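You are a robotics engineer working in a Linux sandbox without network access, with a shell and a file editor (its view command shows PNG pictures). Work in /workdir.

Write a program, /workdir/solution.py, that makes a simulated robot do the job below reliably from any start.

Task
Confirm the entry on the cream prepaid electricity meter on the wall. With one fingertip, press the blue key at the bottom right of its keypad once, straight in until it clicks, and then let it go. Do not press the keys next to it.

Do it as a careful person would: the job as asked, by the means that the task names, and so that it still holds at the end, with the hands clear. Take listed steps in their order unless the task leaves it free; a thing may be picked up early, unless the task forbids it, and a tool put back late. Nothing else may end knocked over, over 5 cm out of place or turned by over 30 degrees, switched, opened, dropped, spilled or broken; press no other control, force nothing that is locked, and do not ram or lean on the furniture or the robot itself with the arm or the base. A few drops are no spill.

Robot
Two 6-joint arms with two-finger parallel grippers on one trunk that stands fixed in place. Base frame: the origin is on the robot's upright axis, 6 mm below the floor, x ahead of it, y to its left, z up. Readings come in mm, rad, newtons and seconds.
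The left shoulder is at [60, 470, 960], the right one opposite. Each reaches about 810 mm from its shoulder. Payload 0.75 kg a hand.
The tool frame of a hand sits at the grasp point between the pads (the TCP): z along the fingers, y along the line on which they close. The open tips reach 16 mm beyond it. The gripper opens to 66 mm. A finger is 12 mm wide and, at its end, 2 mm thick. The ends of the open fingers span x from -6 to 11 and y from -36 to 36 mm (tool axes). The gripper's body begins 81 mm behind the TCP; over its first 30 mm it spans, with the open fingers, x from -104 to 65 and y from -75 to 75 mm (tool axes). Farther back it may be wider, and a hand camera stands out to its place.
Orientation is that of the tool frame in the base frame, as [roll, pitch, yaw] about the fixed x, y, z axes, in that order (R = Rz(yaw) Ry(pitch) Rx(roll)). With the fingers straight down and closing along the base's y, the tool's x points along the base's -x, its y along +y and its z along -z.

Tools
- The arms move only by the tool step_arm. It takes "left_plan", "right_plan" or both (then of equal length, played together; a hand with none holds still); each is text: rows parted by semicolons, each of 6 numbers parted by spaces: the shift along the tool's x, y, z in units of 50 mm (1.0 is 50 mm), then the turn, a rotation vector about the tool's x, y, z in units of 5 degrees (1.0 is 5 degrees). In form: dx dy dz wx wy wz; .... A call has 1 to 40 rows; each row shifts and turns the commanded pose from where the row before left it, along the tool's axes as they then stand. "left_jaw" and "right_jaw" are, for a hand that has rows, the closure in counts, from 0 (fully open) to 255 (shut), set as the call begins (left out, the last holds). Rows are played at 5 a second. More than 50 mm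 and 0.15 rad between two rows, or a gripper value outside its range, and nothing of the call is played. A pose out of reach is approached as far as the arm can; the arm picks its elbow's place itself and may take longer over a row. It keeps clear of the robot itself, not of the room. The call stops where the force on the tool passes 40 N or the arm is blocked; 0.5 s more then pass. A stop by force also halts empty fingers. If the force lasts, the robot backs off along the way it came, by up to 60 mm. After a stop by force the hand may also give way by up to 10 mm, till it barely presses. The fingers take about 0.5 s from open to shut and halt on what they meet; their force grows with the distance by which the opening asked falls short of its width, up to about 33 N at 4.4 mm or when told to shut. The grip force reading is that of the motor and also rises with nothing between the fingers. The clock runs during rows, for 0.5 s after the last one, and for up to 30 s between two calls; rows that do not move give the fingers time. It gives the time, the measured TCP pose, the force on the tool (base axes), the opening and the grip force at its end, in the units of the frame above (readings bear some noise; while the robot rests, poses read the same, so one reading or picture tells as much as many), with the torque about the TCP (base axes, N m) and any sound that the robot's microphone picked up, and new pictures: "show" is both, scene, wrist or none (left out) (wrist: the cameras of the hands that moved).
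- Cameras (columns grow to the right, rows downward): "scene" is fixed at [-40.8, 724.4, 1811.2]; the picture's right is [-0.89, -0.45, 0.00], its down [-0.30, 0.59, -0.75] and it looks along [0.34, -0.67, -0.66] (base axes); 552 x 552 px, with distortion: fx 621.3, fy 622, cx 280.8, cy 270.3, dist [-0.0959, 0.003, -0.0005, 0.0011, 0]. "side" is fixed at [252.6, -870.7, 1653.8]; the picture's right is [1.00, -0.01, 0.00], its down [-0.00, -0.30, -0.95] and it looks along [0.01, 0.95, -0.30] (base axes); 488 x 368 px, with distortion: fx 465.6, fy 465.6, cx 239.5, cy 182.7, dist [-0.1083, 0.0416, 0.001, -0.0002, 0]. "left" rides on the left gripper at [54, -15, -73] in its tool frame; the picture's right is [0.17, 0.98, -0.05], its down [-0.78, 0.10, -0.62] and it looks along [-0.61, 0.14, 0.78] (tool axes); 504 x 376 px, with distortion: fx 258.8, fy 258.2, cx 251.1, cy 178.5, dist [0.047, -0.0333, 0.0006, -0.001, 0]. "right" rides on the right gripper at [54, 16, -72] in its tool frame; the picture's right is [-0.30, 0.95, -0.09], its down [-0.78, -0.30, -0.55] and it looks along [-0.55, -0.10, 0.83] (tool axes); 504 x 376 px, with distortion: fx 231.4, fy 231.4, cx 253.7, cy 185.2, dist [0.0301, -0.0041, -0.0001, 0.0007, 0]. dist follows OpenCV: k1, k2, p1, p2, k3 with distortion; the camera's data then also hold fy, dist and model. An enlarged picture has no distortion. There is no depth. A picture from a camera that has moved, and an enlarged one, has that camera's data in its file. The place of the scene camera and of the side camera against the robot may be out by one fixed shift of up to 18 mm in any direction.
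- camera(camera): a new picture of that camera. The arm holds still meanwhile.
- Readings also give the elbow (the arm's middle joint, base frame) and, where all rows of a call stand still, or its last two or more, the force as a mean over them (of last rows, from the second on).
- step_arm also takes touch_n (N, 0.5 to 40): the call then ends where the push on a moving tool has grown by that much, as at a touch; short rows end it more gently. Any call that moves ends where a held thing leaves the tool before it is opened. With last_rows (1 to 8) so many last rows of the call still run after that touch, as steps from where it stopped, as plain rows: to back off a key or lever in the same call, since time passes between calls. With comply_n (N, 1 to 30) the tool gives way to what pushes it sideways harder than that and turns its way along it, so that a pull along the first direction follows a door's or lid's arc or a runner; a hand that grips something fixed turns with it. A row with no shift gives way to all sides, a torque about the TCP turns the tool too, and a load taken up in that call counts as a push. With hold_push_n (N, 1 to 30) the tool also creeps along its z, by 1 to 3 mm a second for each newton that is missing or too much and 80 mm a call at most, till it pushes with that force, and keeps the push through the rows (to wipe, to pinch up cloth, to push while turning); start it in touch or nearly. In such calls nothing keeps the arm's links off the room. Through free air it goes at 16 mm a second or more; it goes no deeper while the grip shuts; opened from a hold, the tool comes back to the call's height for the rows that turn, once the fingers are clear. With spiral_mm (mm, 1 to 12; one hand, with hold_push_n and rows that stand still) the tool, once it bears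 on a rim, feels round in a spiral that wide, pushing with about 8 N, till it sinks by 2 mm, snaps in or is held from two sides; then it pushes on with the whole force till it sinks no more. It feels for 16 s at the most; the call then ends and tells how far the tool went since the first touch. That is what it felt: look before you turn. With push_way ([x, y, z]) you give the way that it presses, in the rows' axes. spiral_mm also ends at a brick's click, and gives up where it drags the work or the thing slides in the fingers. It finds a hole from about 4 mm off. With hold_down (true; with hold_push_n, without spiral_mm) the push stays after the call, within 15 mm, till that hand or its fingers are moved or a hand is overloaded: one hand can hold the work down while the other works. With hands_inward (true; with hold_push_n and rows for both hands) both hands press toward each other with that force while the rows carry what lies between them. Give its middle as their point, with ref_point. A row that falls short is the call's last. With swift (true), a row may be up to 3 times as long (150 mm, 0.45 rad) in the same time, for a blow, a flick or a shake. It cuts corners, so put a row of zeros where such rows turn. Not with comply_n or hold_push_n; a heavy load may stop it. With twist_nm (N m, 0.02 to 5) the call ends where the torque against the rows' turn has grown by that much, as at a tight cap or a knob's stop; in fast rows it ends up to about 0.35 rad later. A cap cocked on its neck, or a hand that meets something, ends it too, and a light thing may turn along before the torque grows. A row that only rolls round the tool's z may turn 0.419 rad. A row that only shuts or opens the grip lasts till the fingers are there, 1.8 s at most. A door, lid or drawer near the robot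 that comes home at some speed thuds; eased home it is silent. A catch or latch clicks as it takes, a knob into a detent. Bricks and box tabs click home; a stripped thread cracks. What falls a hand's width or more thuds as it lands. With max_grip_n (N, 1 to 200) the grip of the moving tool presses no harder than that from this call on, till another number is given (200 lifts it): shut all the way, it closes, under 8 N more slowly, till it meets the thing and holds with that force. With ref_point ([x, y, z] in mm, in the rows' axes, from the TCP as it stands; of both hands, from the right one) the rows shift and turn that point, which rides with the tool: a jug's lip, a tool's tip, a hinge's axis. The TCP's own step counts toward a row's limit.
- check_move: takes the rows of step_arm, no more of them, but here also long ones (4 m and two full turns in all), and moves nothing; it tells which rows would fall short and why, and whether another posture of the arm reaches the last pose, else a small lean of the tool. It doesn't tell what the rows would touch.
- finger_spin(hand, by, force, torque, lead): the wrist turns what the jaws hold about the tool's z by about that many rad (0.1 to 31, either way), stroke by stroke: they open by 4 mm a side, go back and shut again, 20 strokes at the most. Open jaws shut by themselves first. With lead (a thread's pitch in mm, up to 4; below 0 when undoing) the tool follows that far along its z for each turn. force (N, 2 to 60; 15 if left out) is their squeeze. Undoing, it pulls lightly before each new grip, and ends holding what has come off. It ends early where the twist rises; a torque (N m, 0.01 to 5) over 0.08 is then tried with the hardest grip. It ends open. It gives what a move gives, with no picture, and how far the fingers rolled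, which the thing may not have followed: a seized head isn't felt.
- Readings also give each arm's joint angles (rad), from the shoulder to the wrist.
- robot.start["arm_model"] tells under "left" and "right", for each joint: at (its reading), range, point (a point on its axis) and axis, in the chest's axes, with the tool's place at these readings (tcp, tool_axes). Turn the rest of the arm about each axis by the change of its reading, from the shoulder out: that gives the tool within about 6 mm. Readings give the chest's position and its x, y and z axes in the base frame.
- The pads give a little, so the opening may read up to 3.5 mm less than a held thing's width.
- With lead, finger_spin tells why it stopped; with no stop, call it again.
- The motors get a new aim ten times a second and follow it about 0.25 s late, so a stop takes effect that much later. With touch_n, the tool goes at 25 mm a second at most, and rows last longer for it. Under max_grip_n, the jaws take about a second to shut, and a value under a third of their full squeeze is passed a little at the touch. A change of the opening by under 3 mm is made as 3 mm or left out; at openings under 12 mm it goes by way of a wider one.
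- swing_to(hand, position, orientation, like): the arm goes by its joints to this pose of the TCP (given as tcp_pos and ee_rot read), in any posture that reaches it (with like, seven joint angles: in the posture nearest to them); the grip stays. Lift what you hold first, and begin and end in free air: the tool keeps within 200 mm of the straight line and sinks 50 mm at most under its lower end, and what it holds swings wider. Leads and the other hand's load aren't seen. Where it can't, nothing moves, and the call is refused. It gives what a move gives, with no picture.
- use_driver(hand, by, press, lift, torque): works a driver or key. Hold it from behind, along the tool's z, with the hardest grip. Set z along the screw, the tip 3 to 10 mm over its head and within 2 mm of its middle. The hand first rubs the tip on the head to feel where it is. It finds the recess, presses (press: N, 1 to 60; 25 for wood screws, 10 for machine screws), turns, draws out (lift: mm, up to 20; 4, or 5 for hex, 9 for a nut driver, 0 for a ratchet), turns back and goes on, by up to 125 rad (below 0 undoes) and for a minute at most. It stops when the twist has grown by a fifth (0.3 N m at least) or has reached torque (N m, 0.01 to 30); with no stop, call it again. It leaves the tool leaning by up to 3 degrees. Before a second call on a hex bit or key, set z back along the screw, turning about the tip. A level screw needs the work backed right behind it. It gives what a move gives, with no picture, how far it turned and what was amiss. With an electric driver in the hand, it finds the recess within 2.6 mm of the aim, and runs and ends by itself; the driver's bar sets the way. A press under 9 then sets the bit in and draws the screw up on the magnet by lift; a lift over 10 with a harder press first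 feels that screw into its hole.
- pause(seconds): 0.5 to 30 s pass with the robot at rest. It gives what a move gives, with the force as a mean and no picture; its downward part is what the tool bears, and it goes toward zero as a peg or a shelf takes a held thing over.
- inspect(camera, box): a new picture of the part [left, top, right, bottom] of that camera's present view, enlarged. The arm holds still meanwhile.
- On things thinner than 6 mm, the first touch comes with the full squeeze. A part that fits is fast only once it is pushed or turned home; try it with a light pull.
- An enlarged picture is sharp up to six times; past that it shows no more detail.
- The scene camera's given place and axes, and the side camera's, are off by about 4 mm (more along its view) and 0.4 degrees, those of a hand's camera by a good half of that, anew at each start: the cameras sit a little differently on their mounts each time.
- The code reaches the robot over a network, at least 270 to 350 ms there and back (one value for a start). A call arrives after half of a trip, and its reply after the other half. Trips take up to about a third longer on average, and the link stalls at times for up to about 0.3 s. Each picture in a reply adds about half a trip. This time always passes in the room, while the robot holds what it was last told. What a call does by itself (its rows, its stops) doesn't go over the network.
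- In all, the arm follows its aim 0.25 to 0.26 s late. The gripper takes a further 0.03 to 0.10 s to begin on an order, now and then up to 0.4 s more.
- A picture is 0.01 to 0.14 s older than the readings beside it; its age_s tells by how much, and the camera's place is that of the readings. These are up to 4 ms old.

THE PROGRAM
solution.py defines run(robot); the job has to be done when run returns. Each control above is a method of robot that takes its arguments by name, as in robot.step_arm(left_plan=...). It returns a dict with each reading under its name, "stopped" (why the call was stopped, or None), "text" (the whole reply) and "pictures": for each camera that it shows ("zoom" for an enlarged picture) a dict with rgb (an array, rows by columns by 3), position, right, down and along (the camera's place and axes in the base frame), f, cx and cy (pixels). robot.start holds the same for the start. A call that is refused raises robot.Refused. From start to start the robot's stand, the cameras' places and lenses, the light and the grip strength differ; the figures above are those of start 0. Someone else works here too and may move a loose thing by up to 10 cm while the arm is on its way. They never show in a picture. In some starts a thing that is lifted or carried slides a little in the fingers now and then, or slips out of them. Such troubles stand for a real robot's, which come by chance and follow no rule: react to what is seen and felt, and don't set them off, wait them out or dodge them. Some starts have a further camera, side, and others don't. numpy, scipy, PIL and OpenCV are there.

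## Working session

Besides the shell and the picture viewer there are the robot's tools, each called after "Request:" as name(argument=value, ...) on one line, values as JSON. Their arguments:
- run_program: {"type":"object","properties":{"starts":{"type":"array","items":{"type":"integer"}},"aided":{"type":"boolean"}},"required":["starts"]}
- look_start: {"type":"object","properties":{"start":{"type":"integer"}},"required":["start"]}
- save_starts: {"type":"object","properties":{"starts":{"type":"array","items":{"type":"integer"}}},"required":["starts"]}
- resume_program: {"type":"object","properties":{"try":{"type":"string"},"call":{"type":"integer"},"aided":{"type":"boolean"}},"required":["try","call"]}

Start 0 reads:
time_s: 0.0
left_tcp_pos: [299.9, 469.9, 1157.9]
left_ee_rot: [3.14, -0.009, 3.141]
left_contact_force: [1.0, 0.0, 0.7]
left_ft_torque: [-0.01, -0.03, -0.03]
left_grip_width: 66.0
left_grasp_force: 0.0
left_joint angles: [0.003, -0.337, 0.0, 1.587, -0.002, 1.901, 0.002]
left_elbow: [16.9, 470.0, 1263.0]
right_tcp_pos: [300.2, -469.6, 1157.2]
right_ee_rot: [3.14, -0.009, -3.14]
right_contact_force: [0.7, -0.5, 0.3]
right_ft_torque: [-0.02, -0.07, 0.03]
right_grip_width: 66.0
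right_grasp_force: 0.1
right_joint angles: [0.0, -0.335, 0.0, 1.588, 0.002, 1.901, -0.002]
right_elbow: [17.2, -470.0, 1263.0]
chest position: [0.1, 0.2, 960.0]
chest axes: [[1.0, 0.0, 0.0], [0.0, 1.0, 0.0], [0.0, 0.0, 1.0]]
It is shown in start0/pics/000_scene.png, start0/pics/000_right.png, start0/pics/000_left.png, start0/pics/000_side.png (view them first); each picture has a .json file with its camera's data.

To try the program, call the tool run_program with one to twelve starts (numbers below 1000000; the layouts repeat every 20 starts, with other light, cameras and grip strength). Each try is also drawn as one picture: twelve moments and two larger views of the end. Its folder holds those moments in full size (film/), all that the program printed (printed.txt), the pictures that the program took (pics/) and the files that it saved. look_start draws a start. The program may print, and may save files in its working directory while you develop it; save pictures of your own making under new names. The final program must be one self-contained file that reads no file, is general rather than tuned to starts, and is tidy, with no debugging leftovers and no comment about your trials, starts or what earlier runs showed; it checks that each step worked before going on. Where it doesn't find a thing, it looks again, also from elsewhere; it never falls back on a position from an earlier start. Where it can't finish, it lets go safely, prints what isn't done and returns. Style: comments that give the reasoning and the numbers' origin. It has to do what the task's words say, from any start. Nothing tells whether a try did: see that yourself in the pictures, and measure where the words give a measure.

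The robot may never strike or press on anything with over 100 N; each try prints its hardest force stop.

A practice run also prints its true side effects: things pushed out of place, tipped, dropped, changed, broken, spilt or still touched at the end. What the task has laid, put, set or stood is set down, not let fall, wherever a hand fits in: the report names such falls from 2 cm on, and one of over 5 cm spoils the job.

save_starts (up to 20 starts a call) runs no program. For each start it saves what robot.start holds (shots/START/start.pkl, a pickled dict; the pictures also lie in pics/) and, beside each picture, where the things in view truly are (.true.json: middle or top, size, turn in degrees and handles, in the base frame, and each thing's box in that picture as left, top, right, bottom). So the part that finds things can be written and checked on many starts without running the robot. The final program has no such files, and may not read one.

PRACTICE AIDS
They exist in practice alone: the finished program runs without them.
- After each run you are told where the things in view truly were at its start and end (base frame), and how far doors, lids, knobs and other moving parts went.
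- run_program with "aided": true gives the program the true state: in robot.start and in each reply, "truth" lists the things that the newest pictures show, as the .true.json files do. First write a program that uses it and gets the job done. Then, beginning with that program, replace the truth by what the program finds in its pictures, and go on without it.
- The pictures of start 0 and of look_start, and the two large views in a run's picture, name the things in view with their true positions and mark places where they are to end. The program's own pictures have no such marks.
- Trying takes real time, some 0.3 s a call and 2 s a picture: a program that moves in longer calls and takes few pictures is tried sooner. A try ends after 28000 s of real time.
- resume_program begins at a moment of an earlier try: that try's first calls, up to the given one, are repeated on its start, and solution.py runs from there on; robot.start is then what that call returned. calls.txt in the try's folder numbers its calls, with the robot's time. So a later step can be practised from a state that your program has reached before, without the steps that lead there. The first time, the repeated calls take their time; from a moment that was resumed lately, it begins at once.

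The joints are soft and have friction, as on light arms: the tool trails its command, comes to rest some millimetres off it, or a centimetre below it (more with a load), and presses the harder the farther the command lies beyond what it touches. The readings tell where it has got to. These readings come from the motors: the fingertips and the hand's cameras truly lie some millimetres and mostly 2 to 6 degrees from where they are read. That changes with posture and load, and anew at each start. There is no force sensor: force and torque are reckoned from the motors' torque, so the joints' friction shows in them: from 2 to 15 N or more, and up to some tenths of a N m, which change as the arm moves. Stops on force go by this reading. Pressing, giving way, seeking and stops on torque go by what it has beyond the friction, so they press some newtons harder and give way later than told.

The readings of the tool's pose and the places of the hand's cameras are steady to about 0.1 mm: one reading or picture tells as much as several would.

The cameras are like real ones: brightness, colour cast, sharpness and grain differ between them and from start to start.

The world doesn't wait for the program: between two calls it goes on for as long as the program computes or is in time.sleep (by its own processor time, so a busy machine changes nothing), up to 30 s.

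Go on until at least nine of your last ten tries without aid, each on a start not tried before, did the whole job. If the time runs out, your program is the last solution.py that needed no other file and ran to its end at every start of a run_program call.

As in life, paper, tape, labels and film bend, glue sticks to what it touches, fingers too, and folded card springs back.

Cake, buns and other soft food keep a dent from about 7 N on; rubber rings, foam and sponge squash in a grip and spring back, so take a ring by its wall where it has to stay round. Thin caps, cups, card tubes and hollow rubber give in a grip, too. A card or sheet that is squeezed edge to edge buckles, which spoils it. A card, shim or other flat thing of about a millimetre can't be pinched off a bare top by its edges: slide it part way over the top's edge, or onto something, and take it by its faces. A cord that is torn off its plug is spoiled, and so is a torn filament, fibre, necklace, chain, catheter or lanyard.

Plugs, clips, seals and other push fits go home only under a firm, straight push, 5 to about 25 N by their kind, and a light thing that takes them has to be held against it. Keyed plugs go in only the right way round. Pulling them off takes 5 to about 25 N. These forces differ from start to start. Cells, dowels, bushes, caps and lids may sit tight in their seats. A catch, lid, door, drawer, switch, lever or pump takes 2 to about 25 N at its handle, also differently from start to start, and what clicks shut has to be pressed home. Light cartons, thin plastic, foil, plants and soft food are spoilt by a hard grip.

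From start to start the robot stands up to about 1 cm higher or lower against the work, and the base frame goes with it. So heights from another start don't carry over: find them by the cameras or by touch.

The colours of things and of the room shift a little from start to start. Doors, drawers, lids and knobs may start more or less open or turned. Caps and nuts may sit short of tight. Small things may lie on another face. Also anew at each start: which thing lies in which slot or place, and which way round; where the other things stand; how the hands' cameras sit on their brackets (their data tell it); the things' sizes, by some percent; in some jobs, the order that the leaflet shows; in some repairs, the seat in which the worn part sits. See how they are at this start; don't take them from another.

```bash
cd /workdir; ls -laR . | head -50; cat start0/pics/*.json
```

```text
.:
total 16
drwxr-xr-x  4 agent agent 4096 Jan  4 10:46 .
drwxr-xr-x 22 root  root  4096 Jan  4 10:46 ..
drwxr-xr-x  2 agent agent 4096 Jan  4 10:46 pics
drwxr-xr-x  3 agent agent 4096 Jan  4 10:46 start0

./pics:
total 8
drwxr-xr-x 2 agent agent 4096 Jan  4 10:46 .
drwxr-xr-x 4 agent agent 4096 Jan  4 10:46 ..

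./start0:
total 12
drwxr-xr-x 3 agent agent 4096 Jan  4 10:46 .
drwxr-xr-x 4 agent agent 4096 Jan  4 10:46 ..
drwxr-xr-x 2 agent agent 4096 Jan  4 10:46 pics

./start0/pics:
total 1212
drwxr-xr-x 2 agent agent   4096 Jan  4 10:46 .
drwxr-xr-x 3 agent agent   4096 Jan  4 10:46 ..
-rw-r--r-- 1 agent agent    273 Jan  1  1970 000_left.json
-rw-r--r-- 1 agent agent 267405 Jan  1  1970 000_left.png
-rw-r--r-- 1 agent agent    274 Jan  1  1970 000_right.json
-rw-r--r-- 1 agent agent 221234 Jan  1  1970 000_right.png
-rw-r--r-- 1 agent agent    274 Jan  1  1970 000_scene.json
-rw-r--r-- 1 agent agent 411222 Jan  1  1970 000_scene.png
-rw-r--r-- 1 agent agent    271 Jan  1  1970 000_side.json
-rw-r--r-- 1 agent agent 305682 Jan  1  1970 000_side.png
{"position": [245.7, 455.4, 1231.6], "right": [-0.1654, 0.9847, 0.0553], "down": [0.7842, 0.0973, 0.6128], "along": [0.5981, 0.1447, -0.7883], "f": 258.8, "cx": 251.1, "cy": 178.5, "fy": 258.2, "dist": [0.047, -0.0333, 0.0006, -0.001, 0], "model": "radial", "age_s": 0.027}{"position": [247.7, -454.2, 1229.6], "right": [0.299, 0.9506, 0.0836], "down": [0.7857, -0.2949, 0.544], "along": [0.5417, -0.0969, -0.8349], "f": 231.4, "cx": 253.7, "cy": 185.2, "fy": 231.4, "dist": [0.0301, -0.0041, -0.0001, 0.0007, 0], "model": "radial", "age_s": 0.02}{"position": [-40.8, 724.4, 1811.2], "right": [-0.8935, -0.449, 0.0], "down": [-0.2965, 0.5899, -0.7511], "along": [0.3372, -0.6711, -0.6602], "f": 621.3, "cx": 280.8, "cy": 270.3, "fy": 622.0, "dist": [-0.0959, 0.003, -0.0005, 0.0011, 0], "model": "radial", "age_s": 0.099}{"position": [252.6, -870.7, 1653.8], "right": [1.0, -0.0081, 0.0], "down": [-0.0024, -0.2974, -0.9547], "along": [0.0078, 0.9547, -0.2974], "f": 465.6, "cx": 239.5, "cy": 182.7, "fy": 465.6, "dist": [-0.1083, 0.0416, 0.001, -0.0002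, 0], "model": "radial", "age_s": 0.09}
```

View /workdir/start0/pics/000_scene.png

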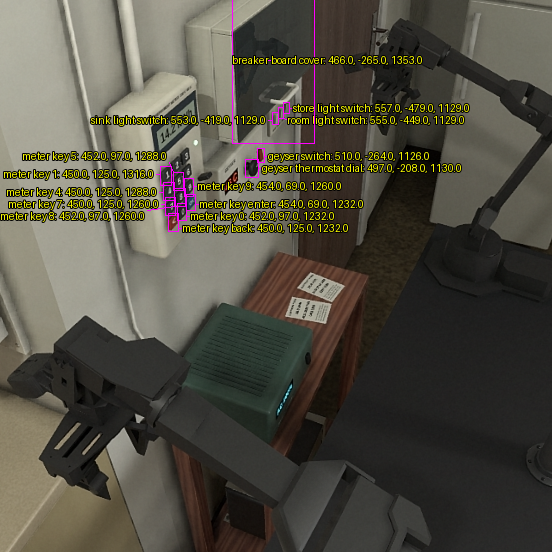

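View /workdir/start0/pics/000_right.png

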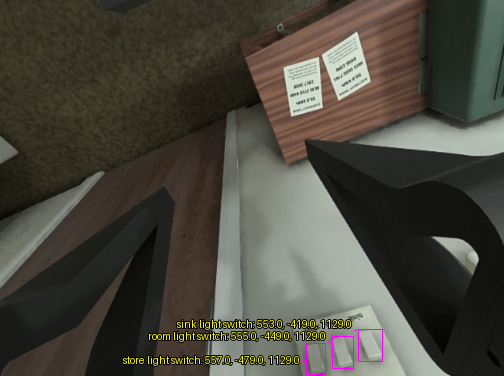

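View /workdir/start0/pics/000_left.png

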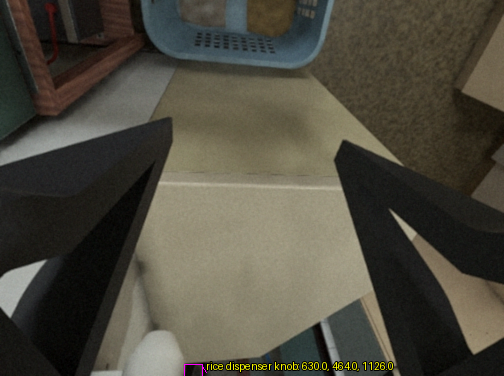

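View /workdir/start0/pics/000_side.png

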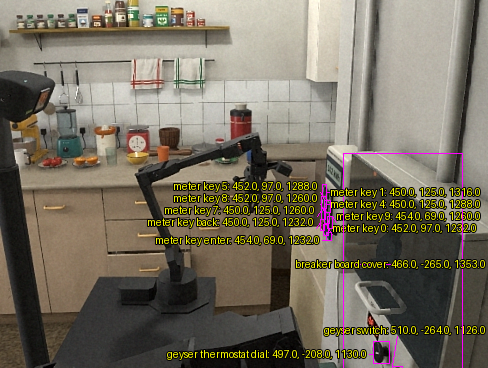

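Request:
save_starts(starts=[0,1,2,3,4,5,6,7,8,9,10,11,12,13,14,15,16,17,18,19])

```text
shots/0: start.pkl, pics/000_scene.true.json, pics/000_right.true.json, pics/000_left.true.json, pics/000_side.true.json
shots/1: start.pkl, pics/000_scene.true.json, pics/000_right.true.json, pics/000_left.true.json, pics/000_side.true.json
shots/2: start.pkl, pics/000_scene.true.json, pics/000_right.true.json, pics/000_left.true.json, pics/000_side.true.json
shots/3: start.pkl, pics/000_scene.true.json, pics/000_right.true.json, pics/000_left.true.json, pics/000_side.true.json
shots/4: start.pkl, pics/000_scene.true.json, pics/000_right.true.json, pics/000_left.true.json, pics/000_side.true.json
shots/5: start.pkl, pics/000_scene.true.json, pics/000_right.true.json, pics/000_left.true.json, pics/000_side.true.json
shots/6: start.pkl, pics/000_scene.true.json, pics/000_right.true.json, pics/000_left.true.json, pics/000_side.true.json
shots/7: start.pkl, pics/000_scene.true.json, pics/000_right.true.json, pics/000_left.true.json, pics/000_side.true.json
shots/8: start.pkl, pics/000_scene.true.json, pics/000_right.true.json, pics/000_left.true.json, pics/000_side.true.json
shots/9: start.pkl, pics/000_scene.true.json, pics/000_right.true.json, pics/000_left.true.json, pics/000_side.true.json
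shots/10: start.pkl, pics/000_scene.true.json, pics/000_right.true.json, pics/000_left.true.json, pics/000_side.true.json
shots/11: start.pkl, pics/000_scene.true.json, pics/000_right.true.json, pics/000_left.true.json, pics/000_side.true.json
shots/12: start.pkl, pics/000_scene.true.json, pics/000_right.true.json, pics/000_left.true.json, pics/000_side.true.json
shots/13: start.pkl, pics/000_scene.true.json, pics/000_right.true.json, pics/000_left.true.json, pics/000_side.true.json
shots/14: start.pkl, pics/000_scene.true.json, pics/000_right.true.json, pics/000_left.true.json, pics/000_side.true.json
shots/15: start.pkl, pics/000_scene.true.json, pics/000_right.true.json, pics/000_left.true.json, pics/000_side.true.json
shots/16: start.pkl, pics/000_scene.true.json, pics/000_right.true.json, pics/000_left.true.json, pics/000_side.true.json
shots/17: start.pkl, pics/000_scene.true.json, pics/000_right.true.json, pics/000_left.true.json, pics/000_side.true.json
shots/18: start.pkl, pics/000_scene.true.json, pics/000_right.true.json, pics/000_left.true.json, pics/000_side.true.json
shots/19: start.pkl, pics/000_scene.true.json, pics/000_right.true.json, pics/000_left.true.json, pics/000_side.true.json
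```

```bash
cd /workdir; ls shots/0 shots/0/pics; cat shots/0/pics/000_scene.true.json; python3 -c "
import pickle,numpy as np
s=pickle.load(open('shots/0/start.pkl','rb'))
for k,v in s.items():
    if k=='pictures':
        for c,p in v.items(): print(c,{a:(b if a!='rgb' else b.shape) for a,b in p.items()})
    else: print(k,repr(v))
"; nproc; python3 -c "import cv2,scipy,sys;print(cv2.__version__,scipy.__version__,sys.version)"; pip list 2>/dev/null
```

```text
shots/0:
pics
start.pkl

shots/0/pics:
000_left.json
000_left.png
000_left.true.json
000_right.json
000_right.png
000_right.true.json
000_scene.json
000_scene.png
000_scene.true.json
000_side.json
000_side.png
000_side.true.json
{"time_s": 0.0, "things": [{"name": "meter key enter", "centre": [454.0, 69.0, 1232.0], "handles": [[451.0, 69.0, 1232.0]], "moves": "slides", "axis": [1.0, 0.08, 0.0], "now": -0.0, "shut_open": [0.0, 3.0], "box": [186, 194, 195, 210]}, {"name": "meter key 0", "centre": [452.0, 97.0, 1232.0], "handles": [[449.0, 97.0, 1232.0]], "moves": "slides", "axis": [1.0, 0.08, 0.0], "now": -0.0, "shut_open": [0.0, 3.0], "box": [177, 203, 186, 220]}, {"name": "meter key 9", "centre": [454.0, 69.0, 1260.0], "handles": [[451.0, 69.0, 1260.0]], "moves": "slides", "axis": [1.0, 0.08, 0.0], "now": -0.0, "shut_open": [0.0, 3.0], "box": [184, 178, 193, 196]}, {"name": "room light switch", "centre": [555.0, -449.0, 1129.0], "handles": [[551.0, -449.0, 1128.0]], "moves": "turns", "axis": [0.08, -1.0, 0.0], "pivot": [560.0, -449.0, 1130.0], "now": 16.0, "shut_open": [0.0, 16.0], "box": [278, 107, 283, 118]}, {"name": "store light switch", "centre": [557.0, -479.0, 1129.0], "handles": [[553.0, -479.0, 1128.0]], "moves": "turns", "axis": [0.08, -1.0, 0.0], "pivot": [562.0, -479.0, 1130.0], "now": 16.0, "shut_open":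 [0.0, 16.0], "box": [283, 102, 289, 113]}, {"name": "sink light switch", "centre": [553.0, -419.0, 1129.0], "handles": [[549.0, -419.0, 1128.0]], "moves": "turns", "axis": [0.08, -1.0, 0.0], "pivot": [558.0, -419.0, 1130.0], "now": 16.0, "shut_open": [0.0, 16.0], "box": [272, 112, 278, 124]}, {"name": "geyser switch", "centre": [510.0, -264.0, 1126.0], "handles": [[506.0, -264.0, 1127.0]], "moves": "turns", "axis": [0.08, -1.0, 0.0], "pivot": [515.0, -263.0, 1126.0], "now": 0.0, "shut_open": [0.0, 16.0], "box": [257, 148, 264, 162]}, {"name": "breaker board cover", "centre": [466.0, -265.0, 1353.0], "handles": [[440.0, -267.0, 1276.0]], "moves": "turns", "axis": [-0.08, 1.0, 0.0], "pivot": [465.0, -265.0, 1454.0], "now": 0.0, "shut_open": [0.0, 110.0], "box": [232, -20, 314, 143]}, {"name": "geyser thermostat dial", "centre": [497.0, -208.0, 1130.0], "handles": [[493.0, -208.0, 1130.0]], "moves": "turns", "axis": [1.0, 0.08, 0.0], "pivot": [510.0, -207.0, 1130.0], "now": 60.0, "shut_open": [0.0, 180.0], "box": [245, 159, 258, 177]}, {"name": "rice dispenser knob", "centre": [630.0, 464.0, 1126.0], "handles": [[630.0, 467.0, 1126.0]], "moves": "turns", "axis": [0.08, -1.0, 0.0], "pivot": [631.0, 450.0, 1126.0], "now": 0.0, "shut_open": [0.0, 180.0]}, {"name": "meter key back", "centre": [450.0, 125.0, 1232.0], "handles": [[447.0, 125.0, 1232.0]], "moves": "slides", "axis": [1.0, 0.08, 0.0], "now": -0.0, "shut_open": [0.0, 3.0], "box": [168, 213, 178, 231]}, {"name": "meter key 7", "centre": [450.0, 125.0, 1260.0], "handles": [[447.0, 125.0, 1260.0]], "moves": "slides", "axis": [1.0, 0.08, 0.0], "now": -0.0, "shut_open": [0.0, 3.0], "box": [165, 197, 175, 215]}, {"name": "meter key 4", "centre": [450.0, 125.0, 1288.0], "handles": [[447.0, 125.0, 1288.0]], "moves": "slides",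 "axis": [1.0, 0.08, 0.0], "now": -0.0, "shut_open": [0.0, 3.0], "box": [163, 182, 174, 200]}, {"name": "meter key 1", "centre": [450.0, 125.0, 1316.0], "handles": [[447.0, 125.0, 1316.0]], "moves": "slides", "axis": [1.0, 0.08, 0.0], "now": -0.0, "shut_open": [0.0, 3.0], "box": [160, 166, 171, 185]}, {"name": "meter key 8", "centre": [452.0, 97.0, 1260.0], "handles": [[449.0, 97.0, 1260.0]], "moves": "slides", "axis": [1.0, 0.08, 0.0], "now": -0.0, "shut_open": [0.0, 3.0], "box": [174, 188, 185, 206]}, {"name": "meter key 5", "centre": [452.0, 97.0, 1288.0], "handles": [[449.0, 97.0, 1288.0]], "moves": "slides", "axis": [1.0, 0.08, 0.0], "now": -0.0, "shut_open": [0.0, 3.0], "box": [173, 172, 183, 190]}]}stopped None
text 'time_s: 0.0\nleft_tcp_pos: [299.9, 469.9, 1157.9]\nleft_ee_rot: [3.14, -0.009, 3.141]\nleft_contact_force: [1.0, 0.0, 0.7]\nleft_ft_torque: [-0.01, -0.03, -0.03]\nleft_grip_width: 66.0\nleft_grasp_force: 0.0\nleft_joint angles: [0.003, -0.337, 0.0, 1.587, -0.002, 1.901, 0.002]\nleft_elbow: [16.9, 470.0, 1263.0]\nright_tcp_pos: [300.2, -469.6, 1157.2]\nright_ee_rot: [3.14, -0.009, -3.14]\nright_contact_force: [0.7, -0.5, 0.3]\nright_ft_torque: [-0.02, -0.07, 0.03]\nright_grip_width: 66.0\nright_grasp_force: 0.1\nright_joint angles: [0.0, -0.335, 0.0, 1.588, 0.002, 1.901, -0.002]\nright_elbow: [17.2, -470.0, 1263.0]\nchest position: [0.1, 0.2, 960.0]\nchest axes: [[1.0, 0.0, 0.0], [0.0, 1.0, 0.0], [0.0, 0.0, 1.0]]'
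time_s 0.0
left_tcp_pos [299.9, 469.9, 1157.9]
left_ee_rot [3.14, -0.009, 3.141]
left_contact_force [1.0, 0.0, 0.7]
left_ft_torque [-0.01, -0.03, -0.03]
left_grip_width 66.0
left_grasp_force 0.0
left_joint angles [0.003, -0.337, 0.0, 1.587, -0.002, 1.901, 0.002]
left_elbow [16.9, 470.0, 1263.0]
right_tcp_pos [300.2, -469.6, 1157.2]
right_ee_rot [3.14, -0.009, -3.14]
right_contact_force [0.7, -0.5, 0.3]
right_ft_torque [-0.02, -0.07, 0.03]
right_grip_width 66.0
right_grasp_force 0.1
right_joint angles [0.0, -0.335, 0.0, 1.588, 0.002, 1.901, -0.002]
right_elbow [17.2, -470.0, 1263.0]
chest position [0.1, 0.2, 960.0]
chest axes [[1.0, 0.0, 0.0], [0.0, 1.0, 0.0], [0.0, 0.0, 1.0]]
scene {'position': array([ -40.8,  724.4, 1811.2]), 'right': array([-0.8935, -0.449 ,  0.    ]), 'down': array([-0.2965,  0.5899, -0.7511]), 'along': array([ 0.3372, -0.6711, -0.6602]), 'f': 621.3, 'cx': 280.8, 'cy': 270.3, 'fy': 622.0, 'dist': array([-0.0959,  0.003 , -0.0005,  0.0011,  0.    ]), 'model': 'radial', 'age_s': 0.099, 'rgb': (552, 552, 3)}
right {'position': array([ 247.7, -454.2, 1229.6]), 'right': array([0.299 , 0.9506, 0.0836]), 'down': array([ 0.7857, -0.2949,  0.544 ]), 'along': array([ 0.5417, -0.0969, -0.8349]), 'f': 231.4, 'cx': 253.7, 'cy': 185.2, 'fy': 231.4, 'dist': array([ 0.0301, -0.0041, -0.0001,  0.0007,  0.    ]), 'model': 'radial', 'age_s': 0.02, 'rgb': (376, 504, 3)}
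left {'position': array([ 245.7,  455.4, 1231.6]), 'right': array([-0.1654,  0.9847,  0.0553]), 'down': array([0.7842, 0.0973, 0.6128]), 'along': array([ 0.5981,  0.1447, -0.7883]), 'f': 258.8, 'cx': 251.1, 'cy': 178.5, 'fy': 258.2, 'dist': array([ 0.047 , -0.0333,  0.0006, -0.001 ,  0.    ]), 'model': 'radial', 'age_s': 0.027, 'rgb': (376, 504, 3)}
side {'position': array([ 252.6, -870.7, 1653.8]), 'right': array([ 1.    , -0.0081,  0.    ]), 'down': array([-0.0024, -0.2974, -0.9547]), 'along': array([ 0.0078,  0.9547, -0.2974]), 'f': 465.6, 'cx': 239.5, 'cy': 182.7, 'fy': 465.6, 'dist': array([-0.1083,  0.0416,  0.001 , -0.0002,  0.    ]), 'model': 'radial', 'age_s': 0.09, 'rgb': (368, 488, 3)}
arm_model {'left': {'at': [0.00279, -0.33737, 0.0, 1.58738, -0.00192, 1.90049, 0.00157], 'range': [[-3.05433, 3.05433], [-1.81514, 1.22173], [0.0, 0.0], [0.03491, 3.10669], [-3.05433, 3.05433], [-1.8326, 2.19911], [-3.05433, 3.05433]], 'point': [[60.0, 470.0, -48.1], [60.0, 470.0, 0.0], [60.0, 470.0, 0.0], [16.9, 470.1, 302.8], [206.7, 469.6, 365.9], [301.6, 469.3, 397.4], [300.7, 469.5, 292.7]], 'axis': [[0.0, 0.0, -1.0], [0.0027, 1.0, 0.0], [0.0, 0.0, 0.0], [0.0027, 1.0, 0.0], [-0.949, 0.0026, -0.3154], [0.0021, 1.0, 0.0018], [0.0088, -0.0018, 1.0]], 'slides': [False, False, False, False, False, False, False], 'tcp': [299.9, 469.7, 197.7], 'tool_axes': [[-1.0, -0.0003, 0.008], [-0.0003, 1.0, 0.0018], [-0.008, 0.0018, -1.0]]}, 'right': {'at': [0.00017, -0.33563, 0.0, 1.58773, 0.00157, 1.89979, -0.00209], 'range': [[-3.05433, 3.05433], [-1.81514, 1.22173], [0.0, 0.0], [0.03491, 3.10669], [-3.05433, 3.05433], [-1.8326, 2.19911], [-3.05433, 3.05433]], 'point': [[60.0, -470.0, -48.0], [60.0, -470.0, 0.0], [60.0, -470.0, 0.0], [17.4, -470.0, 302.9], [207.3, -470.0, 365.5], [302.3, -470.0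, 396.9], [301.2, -469.8, 292.1]], 'axis': [[0.0, 0.0, 1.0], [-0.0001, 1.0, 0.0], [0.0, 0.0, 0.0], [-0.0001, 1.0, 0.0], [0.9496, 0.0001, 0.3134], [-0.0006, 1.0, 0.0015], [-0.0103, 0.0015, -0.9999]], 'slides': [False, False, False, False, False, False, False], 'tcp': [300.3, -469.7, 197.1], 'tool_axes': [[-1.0, -0.0019, 0.0095], [-0.0019, 1.0, 0.0016], [-0.0096, 0.0015, -1.0]]}}
2
4.12.0 1.16.1 3.13.15 (main, Aug  5 2026, 12:25:43) [GCC 15.3.0]
```

```bash
cd /workdir; cat > ov.py <<'E'
import pickle,json,numpy as np,cv2
ims=[]
for i in range(20):
    s=pickle.load(open(f'shots/{i}/start.pkl','rb'))
    T={}
    for c in s['pictures']:
        t=json.load(open(f'shots/{i}/pics/000_{c}.true.json'))
        t=t if isinstance(t,list) else t.get('things',t)
        for o in t: T[o['name']]=o
    print(i,list(s['pictures']),s['pictures']['scene']['position'],s['pictures']['scene']['rgb'].shape,s['left_tcp_pos'],T.get('meter key enter'))
    im=cv2.resize(s['pictures']['scene']['rgb'],(480,480));cv2.putText(im,str(i),(5,25),0,1,(255,255,0),2);ims.append(im)
for k in range(2):
  a=ims[k*10:k*10+10]+[ims[0]*0]*2
  cv2.imwrite(f'ov{k}.png',np.vstack([np.hstack(a[r*4:r*4+4]) for r in range(3)])[...,::-1])
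E
python3 ov.py
```

```text
0 ['scene', 'right', 'left', 'side'] [ -40.8  724.4 1811.2] (552, 552, 3) [299.9, 469.9, 1157.9] {'name': 'meter key enter', 'centre': [454.0, 69.0, 1232.0], 'handles': [[451.0, 69.0, 1232.0]], 'moves': 'slides', 'axis': [1.0, 0.08, 0.0], 'now': -0.0, 'shut_open': [0.0, 3.0], 'box': [326, 232, 331, 240]}
1 ['scene', 'right', 'left', 'side'] [ 130.3 -625.5 1956.9] (552, 552, 3) [299.9, 469.7, 1158.0] {'name': 'meter key enter', 'centre': [454.0, -2.0, 1225.0], 'handles': [[451.0, -2.0, 1225.0]], 'moves': 'slides', 'axis': [1.0, -0.09, 0.0], 'now': -0.0, 'shut_open': [0.0, 3.0], 'box': [246, 150, 254, 160]}
2 ['scene', 'right', 'left', 'side'] [-274.5  543.7 1795.8] (552, 552, 3) [300.4, 470.2, 1157.8] {'name': 'meter key enter', 'centre': [494.0, 23.0, 1233.0], 'handles': [[491.0, 23.0, 1233.0]], 'moves': 'slides', 'axis': [1.0, 0.02, 0.0], 'now': -0.0, 'shut_open': [0.0, 3.0], 'box': [263, 144, 270, 154]}
3 ['scene', 'right', 'left', 'side'] [-104.5  589.6 1927.4] (552, 552, 3) [300.5, 470.1, 1158.0] {'name': 'meter key enter', 'centre': [452.0, 27.0, 1222.0], 'handles': [[449.0, 27.0, 1222.0]], 'moves': 'slides', 'axis': [1.0, -0.02, 0.0], 'now': -0.0, 'shut_open': [0.0, 3.0], 'box': [262, 173, 267, 180]}
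4 ['scene', 'right', 'left', 'side'] [ 422.8  751.8 1848.5] (552, 552, 3) [299.8, 469.7, 1157.7] {'name': 'meter key enter', 'centre': [484.0, -24.0, 1231.0], 'handles': [[482.0, -24.0, 1231.0]], 'moves': 'slides', 'axis': [1.0, -0.06, 0.0], 'now': -0.0, 'shut_open': [0.0, 3.0], 'box': [236, 159, 243, 169]}
5 ['scene', 'right', 'left', 'side'] [ -62.4 -695.6 1823.6] (552, 552, 3) [300.1, 470.3, 1157.7] {'name': 'meter key enter', 'centre': [453.0, -27.0, 1233.0], 'handles': [[450.0, -27.0, 1233.0]], 'moves': 'slides', 'axis': [1.0, -0.08, 0.0], 'now': -0.0, 'shut_open': [0.0, 3.0], 'box': [221, 158, 226, 166]}
6 ['scene', 'right', 'left', 'side'] [-440.6 -753.4 2030.1] (552, 552, 3) [300.0, 469.9, 1157.4] {'name': 'meter key enter', 'centre': [500.0, -33.0, 1232.0], 'handles': [[497.0, -33.0, 1232.0]], 'moves': 'slides', 'axis': [0.99, -0.1, 0.0], 'now': -0.0, 'shut_open': [0.0, 3.0], 'box': [220, 146, 228, 156]}
7 ['scene', 'right', 'left', 'side'] [ -75.6 -592.8 1915.3] (552, 552, 3) [300.2, 470.0, 1157.6] {'name': 'meter key enter', 'centre': [499.0, -3.0, 1223.0], 'handles': [[497.0, -3.0, 1223.0]], 'moves': 'slides', 'axis': [1.0, -0.06, 0.0], 'now': -0.0, 'shut_open': [0.0, 3.0], 'box': [263, 175, 268, 181]}
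8 ['scene', 'right', 'left', 'side'] [-304.5 -914.8 1923.4] (552, 552, 3) [300.4, 470.0, 1157.7] {'name': 'meter key enter', 'centre': [532.0, -17.0, 1217.0], 'handles': [[530.0, -17.0, 1217.0]], 'moves': 'slides', 'axis': [1.0, 0.04, 0.0], 'now': -0.0, 'shut_open': [0.0, 3.0], 'box': [195, 167, 201, 175]}
9 ['scene', 'right', 'left', 'side'] [ -48.5  755.2 2293.6] (552, 552, 3) [300.2, 469.7, 1156.7] {'name': 'meter key enter', 'centre': [465.0, 45.0, 1223.0], 'handles': [[463.0, 46.0, 1223.0]], 'moves': 'slides', 'axis': [1.0, -0.03, 0.0], 'now': -0.0, 'shut_open': [0.0, 3.0], 'box': [208, 172, 214, 180]}
10 ['scene', 'right', 'left', 'side'] [ 283.8  812.  1763.6] (552, 552, 3) [300.3, 470.5, 1157.1] {'name': 'meter key enter', 'centre': [543.0, 11.0, 1224.0], 'handles': [[540.0, 11.0, 1224.0]], 'moves': 'slides', 'axis': [1.0, -0.09, 0.0], 'now': -0.0, 'shut_open': [0.0, 3.0], 'box': [208, 157, 215, 165]}
11 ['scene', 'right', 'left', 'side'] [ 272.5  723.6 1894.7] (552, 552, 3) [300.1, 470.0, 1157.9] {'name': 'meter key enter', 'centre': [453.0, 80.0, 1222.0], 'handles': [[450.0, 80.0, 1222.0]], 'moves': 'slides', 'axis': [0.99, 0.12, 0.0], 'now': -0.0, 'shut_open': [0.0, 3.0], 'box': [209, 170, 216, 181]}
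12 ['scene', 'right', 'left', 'side'] [  92.3  758.5 1810.1] (552, 552, 3) [300.3, 470.1, 1157.8] {'name': 'meter key enter', 'centre': [485.0, 27.0, 1226.0], 'handles': [[482.0, 27.0, 1226.0]], 'moves': 'slides', 'axis': [1.0, -0.06, 0.0], 'now': -0.0, 'shut_open': [0.0, 3.0], 'box': [223, 160, 231, 170]}
13 ['scene', 'right', 'left', 'side'] [-319.8  524.5 1826.9] (552, 552, 3) [300.4, 469.8, 1157.7] {'name': 'meter key enter', 'centre': [436.0, 66.0, 1227.0], 'handles': [[434.0, 66.0, 1227.0]], 'moves': 'slides', 'axis': [1.0, 0.02, 0.0], 'now': -0.0, 'shut_open': [0.0, 3.0], 'box': [259, 152, 265, 163]}
14 ['scene', 'right', 'left', 'side'] [ 330.5 -660.  1972.5] (552, 552, 3) [300.0, 470.6, 1157.7] {'name': 'meter key enter', 'centre': [531.0, -1.0, 1231.0], 'handles': [[528.0, -1.0, 1231.0]], 'moves': 'slides', 'axis': [1.0, 0.06, 0.0], 'now': -0.0, 'shut_open': [0.0, 3.0], 'box': [217, 158, 225, 168]}
15 ['scene', 'right', 'left', 'side'] [-204.9 -961.7 1978. ] (552, 552, 3) [300.4, 470.4, 1157.9] {'name': 'meter key enter', 'centre': [483.0, -52.0, 1218.0], 'handles': [[481.0, -52.0, 1218.0]], 'moves': 'slides', 'axis': [1.0, -0.09, 0.0], 'now': -0.0, 'shut_open': [0.0, 3.0], 'box': [279, 182, 285, 191]}
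16 ['scene', 'right', 'left', 'side'] [-275.  -606.1 1755.6] (552, 552, 3) [300.0, 470.5, 1157.4] {'name': 'meter key enter', 'centre': [456.0, -26.0, 1221.0], 'handles': [[454.0, -26.0, 1221.0]], 'moves': 'slides', 'axis': [1.0, -0.04, 0.0], 'now': -0.0, 'shut_open': [0.0, 3.0], 'box': [227, 147, 233, 156]}
17 ['scene', 'right', 'left', 'side'] [ 275.9  795.8 1795.9] (552, 552, 3) [300.1, 470.8, 1157.6] {'name': 'meter key enter', 'centre': [504.0, -25.0, 1232.0], 'handles': [[501.0, -25.0, 1232.0]], 'moves': 'slides', 'axis': [1.0, -0.07, 0.0], 'now': -0.0, 'shut_open': [0.0, 3.0], 'box': [256, 165, 262, 174]}
18 ['scene', 'right', 'left', 'side'] [ 225.1  744.7 1873.9] (552, 552, 3) [300.0, 469.7, 1157.7] {'name': 'meter key enter', 'centre': [475.0, 0.0, 1232.0], 'handles': [[473.0, 0.0, 1232.0]], 'moves': 'slides', 'axis': [1.0, -0.04, 0.0], 'now': -0.0, 'shut_open': [0.0, 3.0], 'box': [282, 158, 288, 166]}
19 ['scene', 'right', 'left', 'side'] [-275.9  678.  2248.9] (552, 552, 3) [300.2, 469.6, 1157.8] {'name': 'meter key enter', 'centre': [471.0, -27.0, 1230.0], 'handles': [[468.0, -27.0, 1230.0]], 'moves': 'slides', 'axis': [1.0, -0.06, 0.0], 'now': -0.0, 'shut_open': [0.0, 3.0], 'box': [247, 153, 254, 163]}
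```

View /workdir/ov0.png

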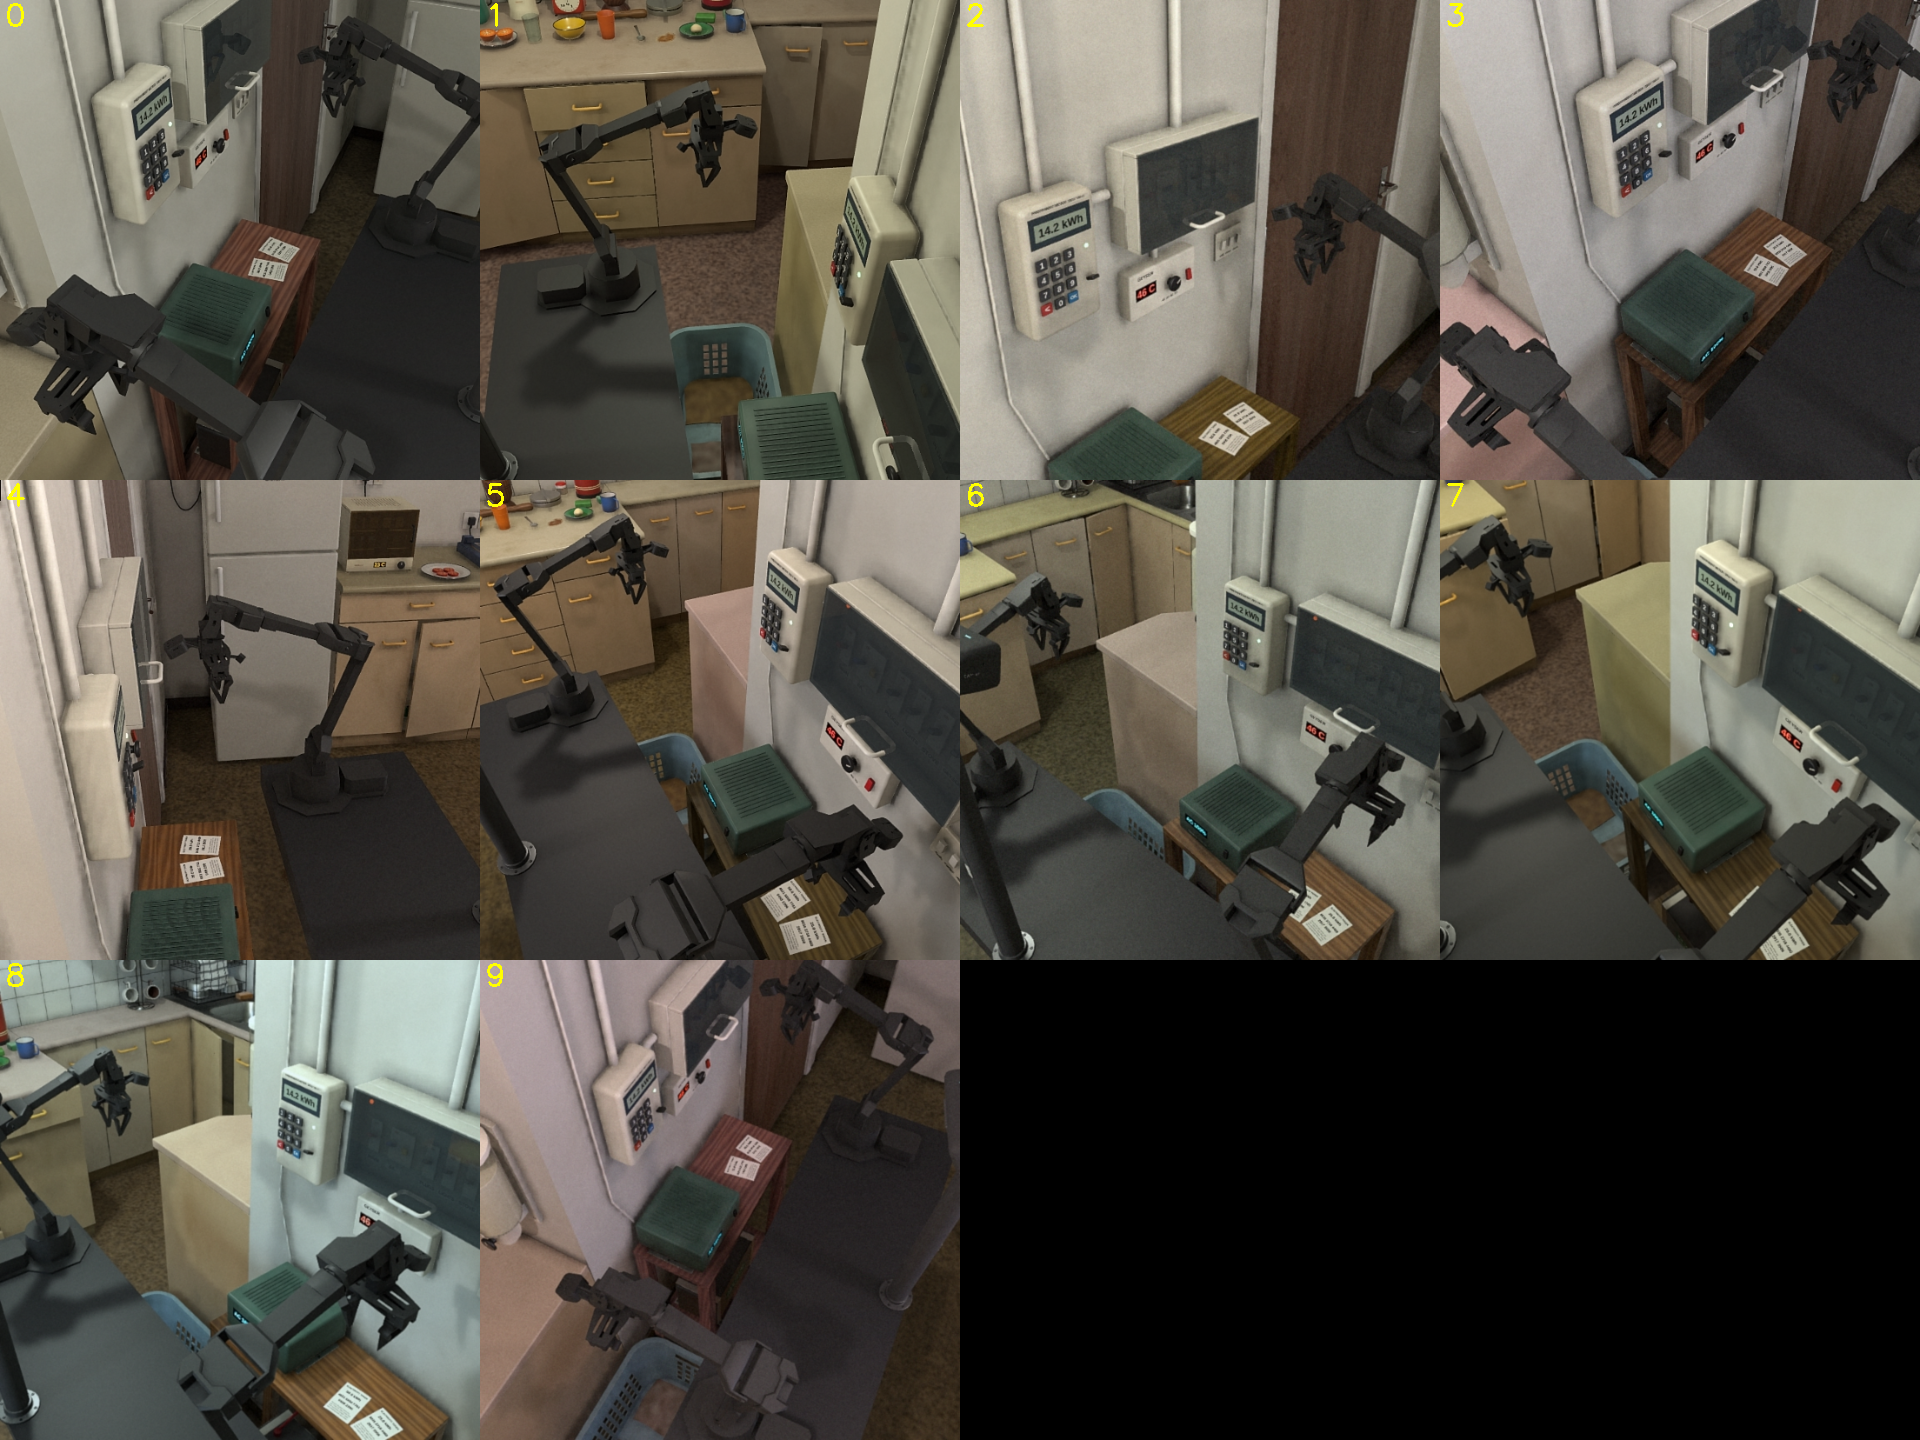

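View /workdir/ov1.png

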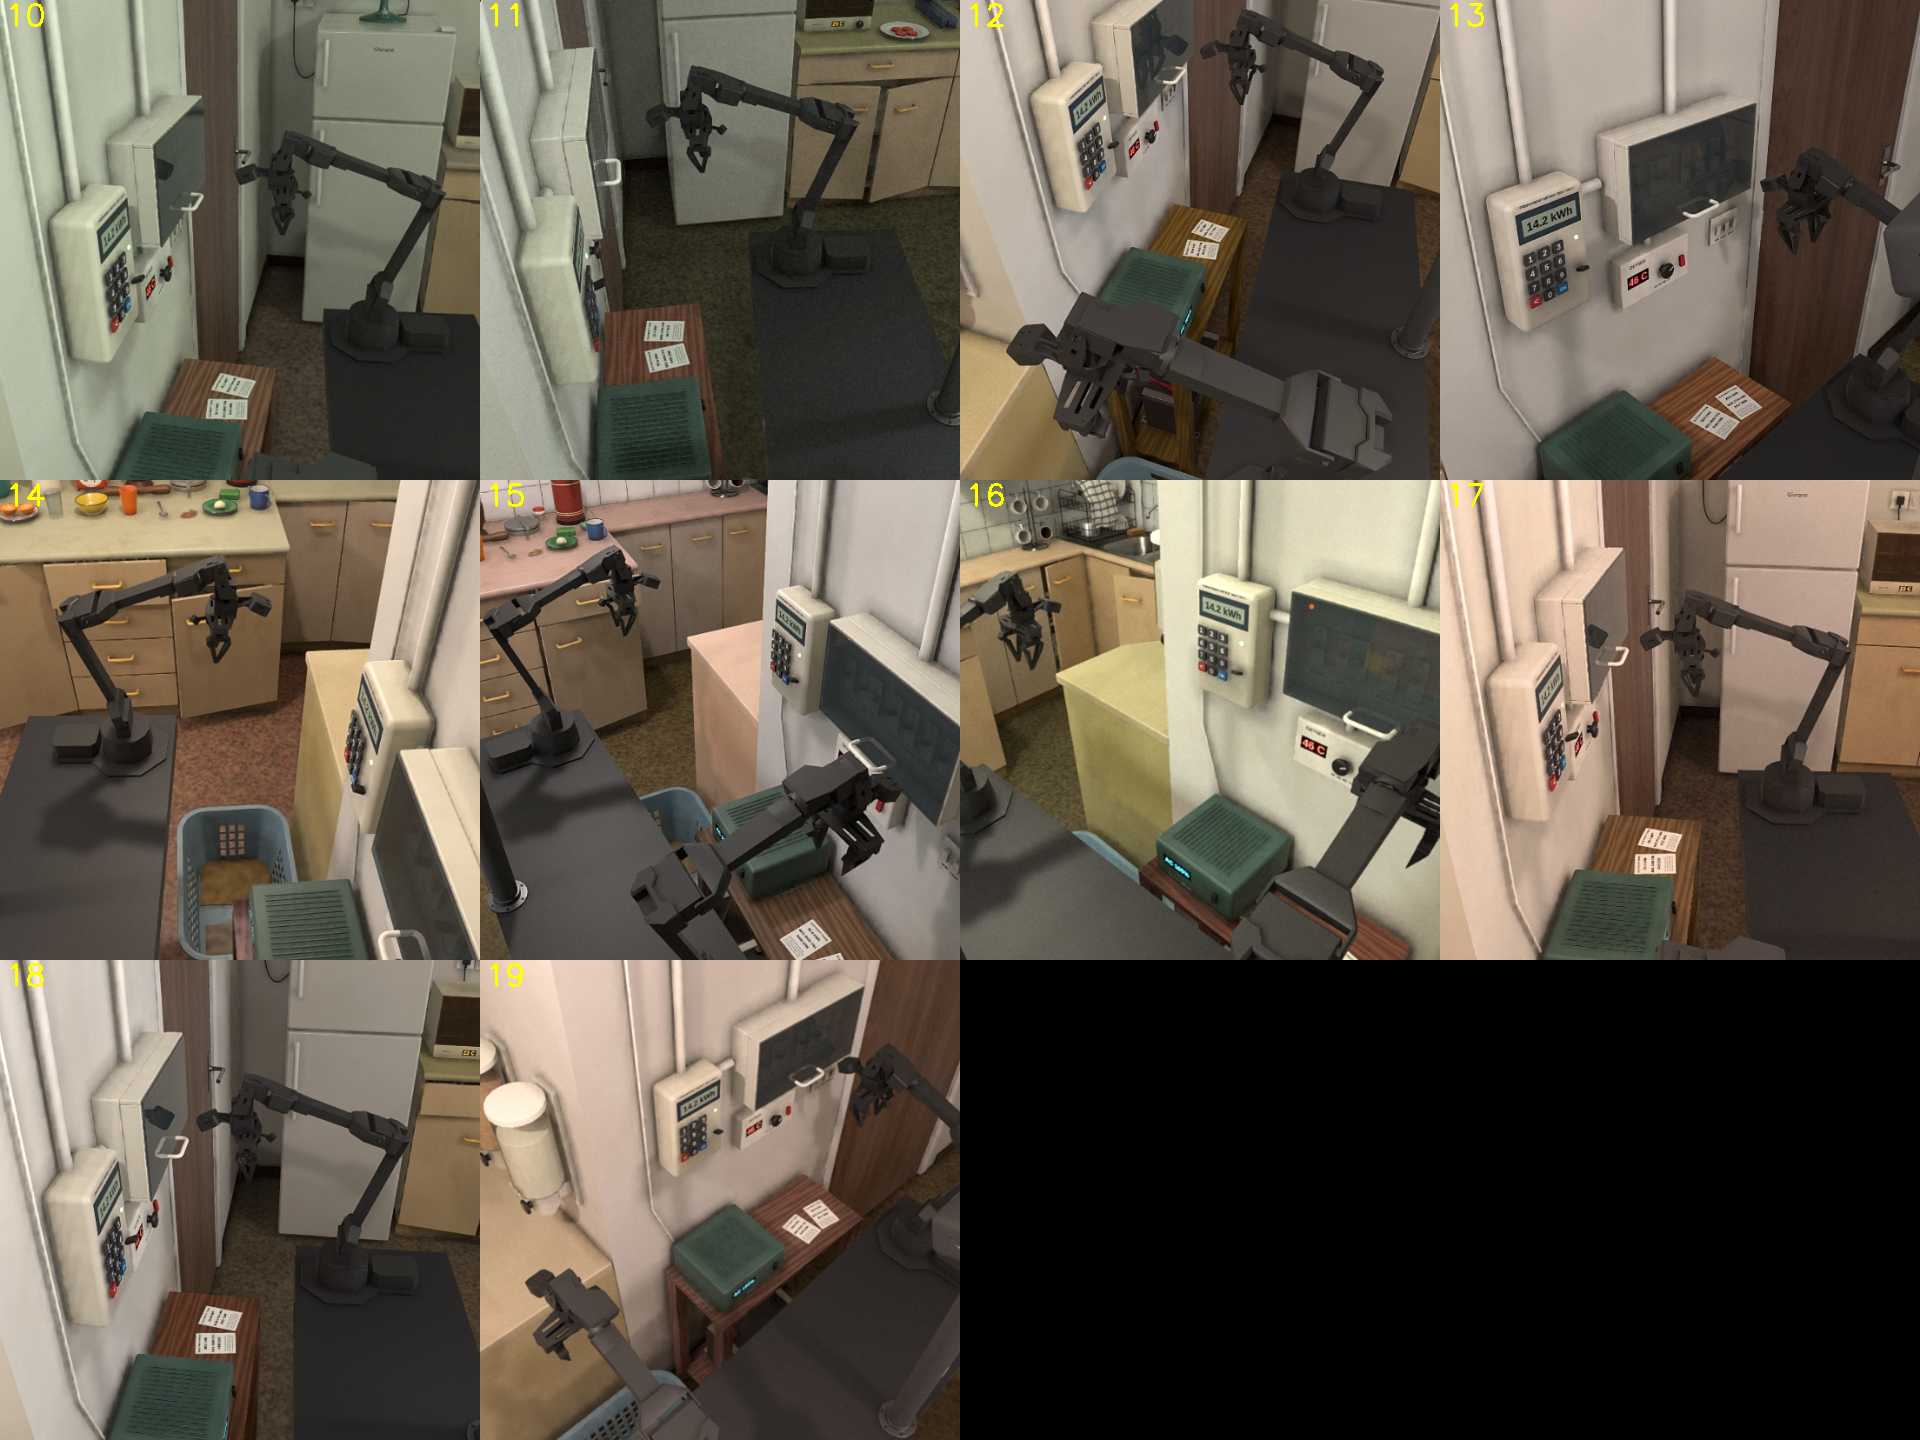

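```bash
cd /workdir; cat > solution.py <<'E'
import numpy as np, pickle
from scipy.spatial.transform import Rotation as Rot
def pose(r,h): return np.array(r[h+'_tcp_pos']), Rot.from_euler('xyz',r[h+'_ee_rot']).as_matrix()
def rows(p0,R0,p1,R1,step=30,turn=0.1,still=2):
    w=Rot.from_matrix(R0.T@R1).as_rotvec()
    n=max(1,int(np.ceil(max(np.linalg.norm(p1-p0)/step,np.linalg.norm(w)/turn))))
    out=[];R=R0
    for i in range(n):
        out.append(np.r_[R.T@(p1-p0)/n/50,np.degrees(w/n)/5]);R=R@Rot.from_rotvec(w/n).as_matrix()
    out+=[np.zeros(6)]*still
    return '; '.join(' '.join(f'{v:.5f}' for v in r) for r in out)
def run(robot):
    log=[]
    T={o['name']:o for o in robot.start['truth']}
    k=np.array(T['meter key enter']['handles'][0]);a=np.array(T['meter key enter']['axis']);a/=np.linalg.norm(a)
    h='left'
    p,R=pose(robot.start,h)
    Rk=np.array([[0,0,-1],np.cross(a,[0,0,-1]),a]).T
    def go(p1,R1,**kw):
        nonlocal p,R
        r=robot.step_arm(**{h+'_plan':rows(p,R,p1,R1)},show='both',**kw)
        p,R=p1,R1
        pm,Rm=pose(r,h)
        print('cmd',p1.round(1),'err',(pm-p1).round(1),np.degrees(Rot.from_matrix(Rm@R1.T).as_rotvec()).round(2))
        log.append(r)
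        return r
    r=go(np.array([300,350,1200.]),Rot.from_euler('z',-30,degrees=True).as_matrix()@Rot.from_euler('y',30,degrees=True).as_matrix()@Rk)
    print(r['text']);print(r.keys())
    r=go(np.array([280,120,1260.]),Rot.from_euler('z',-15,degrees=True).as_matrix()@Rot.from_euler('y',20,degrees=True).as_matrix()@Rk)
    r=go(k-100*a+Rk[:,1]*28,Rk)
    log.append(robot.inspect(camera=h,box=[130,20,380,270]))
    print(log[-1]['text'],{a:b for a,b in log[-1]['pictures']['zoom'].items() if a!='rgb'},log[-1]['pictures']['zoom']['rgb'].shape)
    r=go(k-60*a+Rk[:,1]*28,Rk)
    r=go(k-60*a-Rk[:,1]*34,Rk)
    r=go(k-60*a,Rk,left_jaw=255)
    r=go(k-60*a-[0,0,34],Rk@Rot.from_euler('z',-90,degrees=True).as_matrix(),left_jaw=0)
    print(r['text'])
    r=go(k-160*a-[0,0,34],Rk)
    pickle.dump([robot.start]+log,open('log.pkl','wb'))
E
```

```text
(no output)
```

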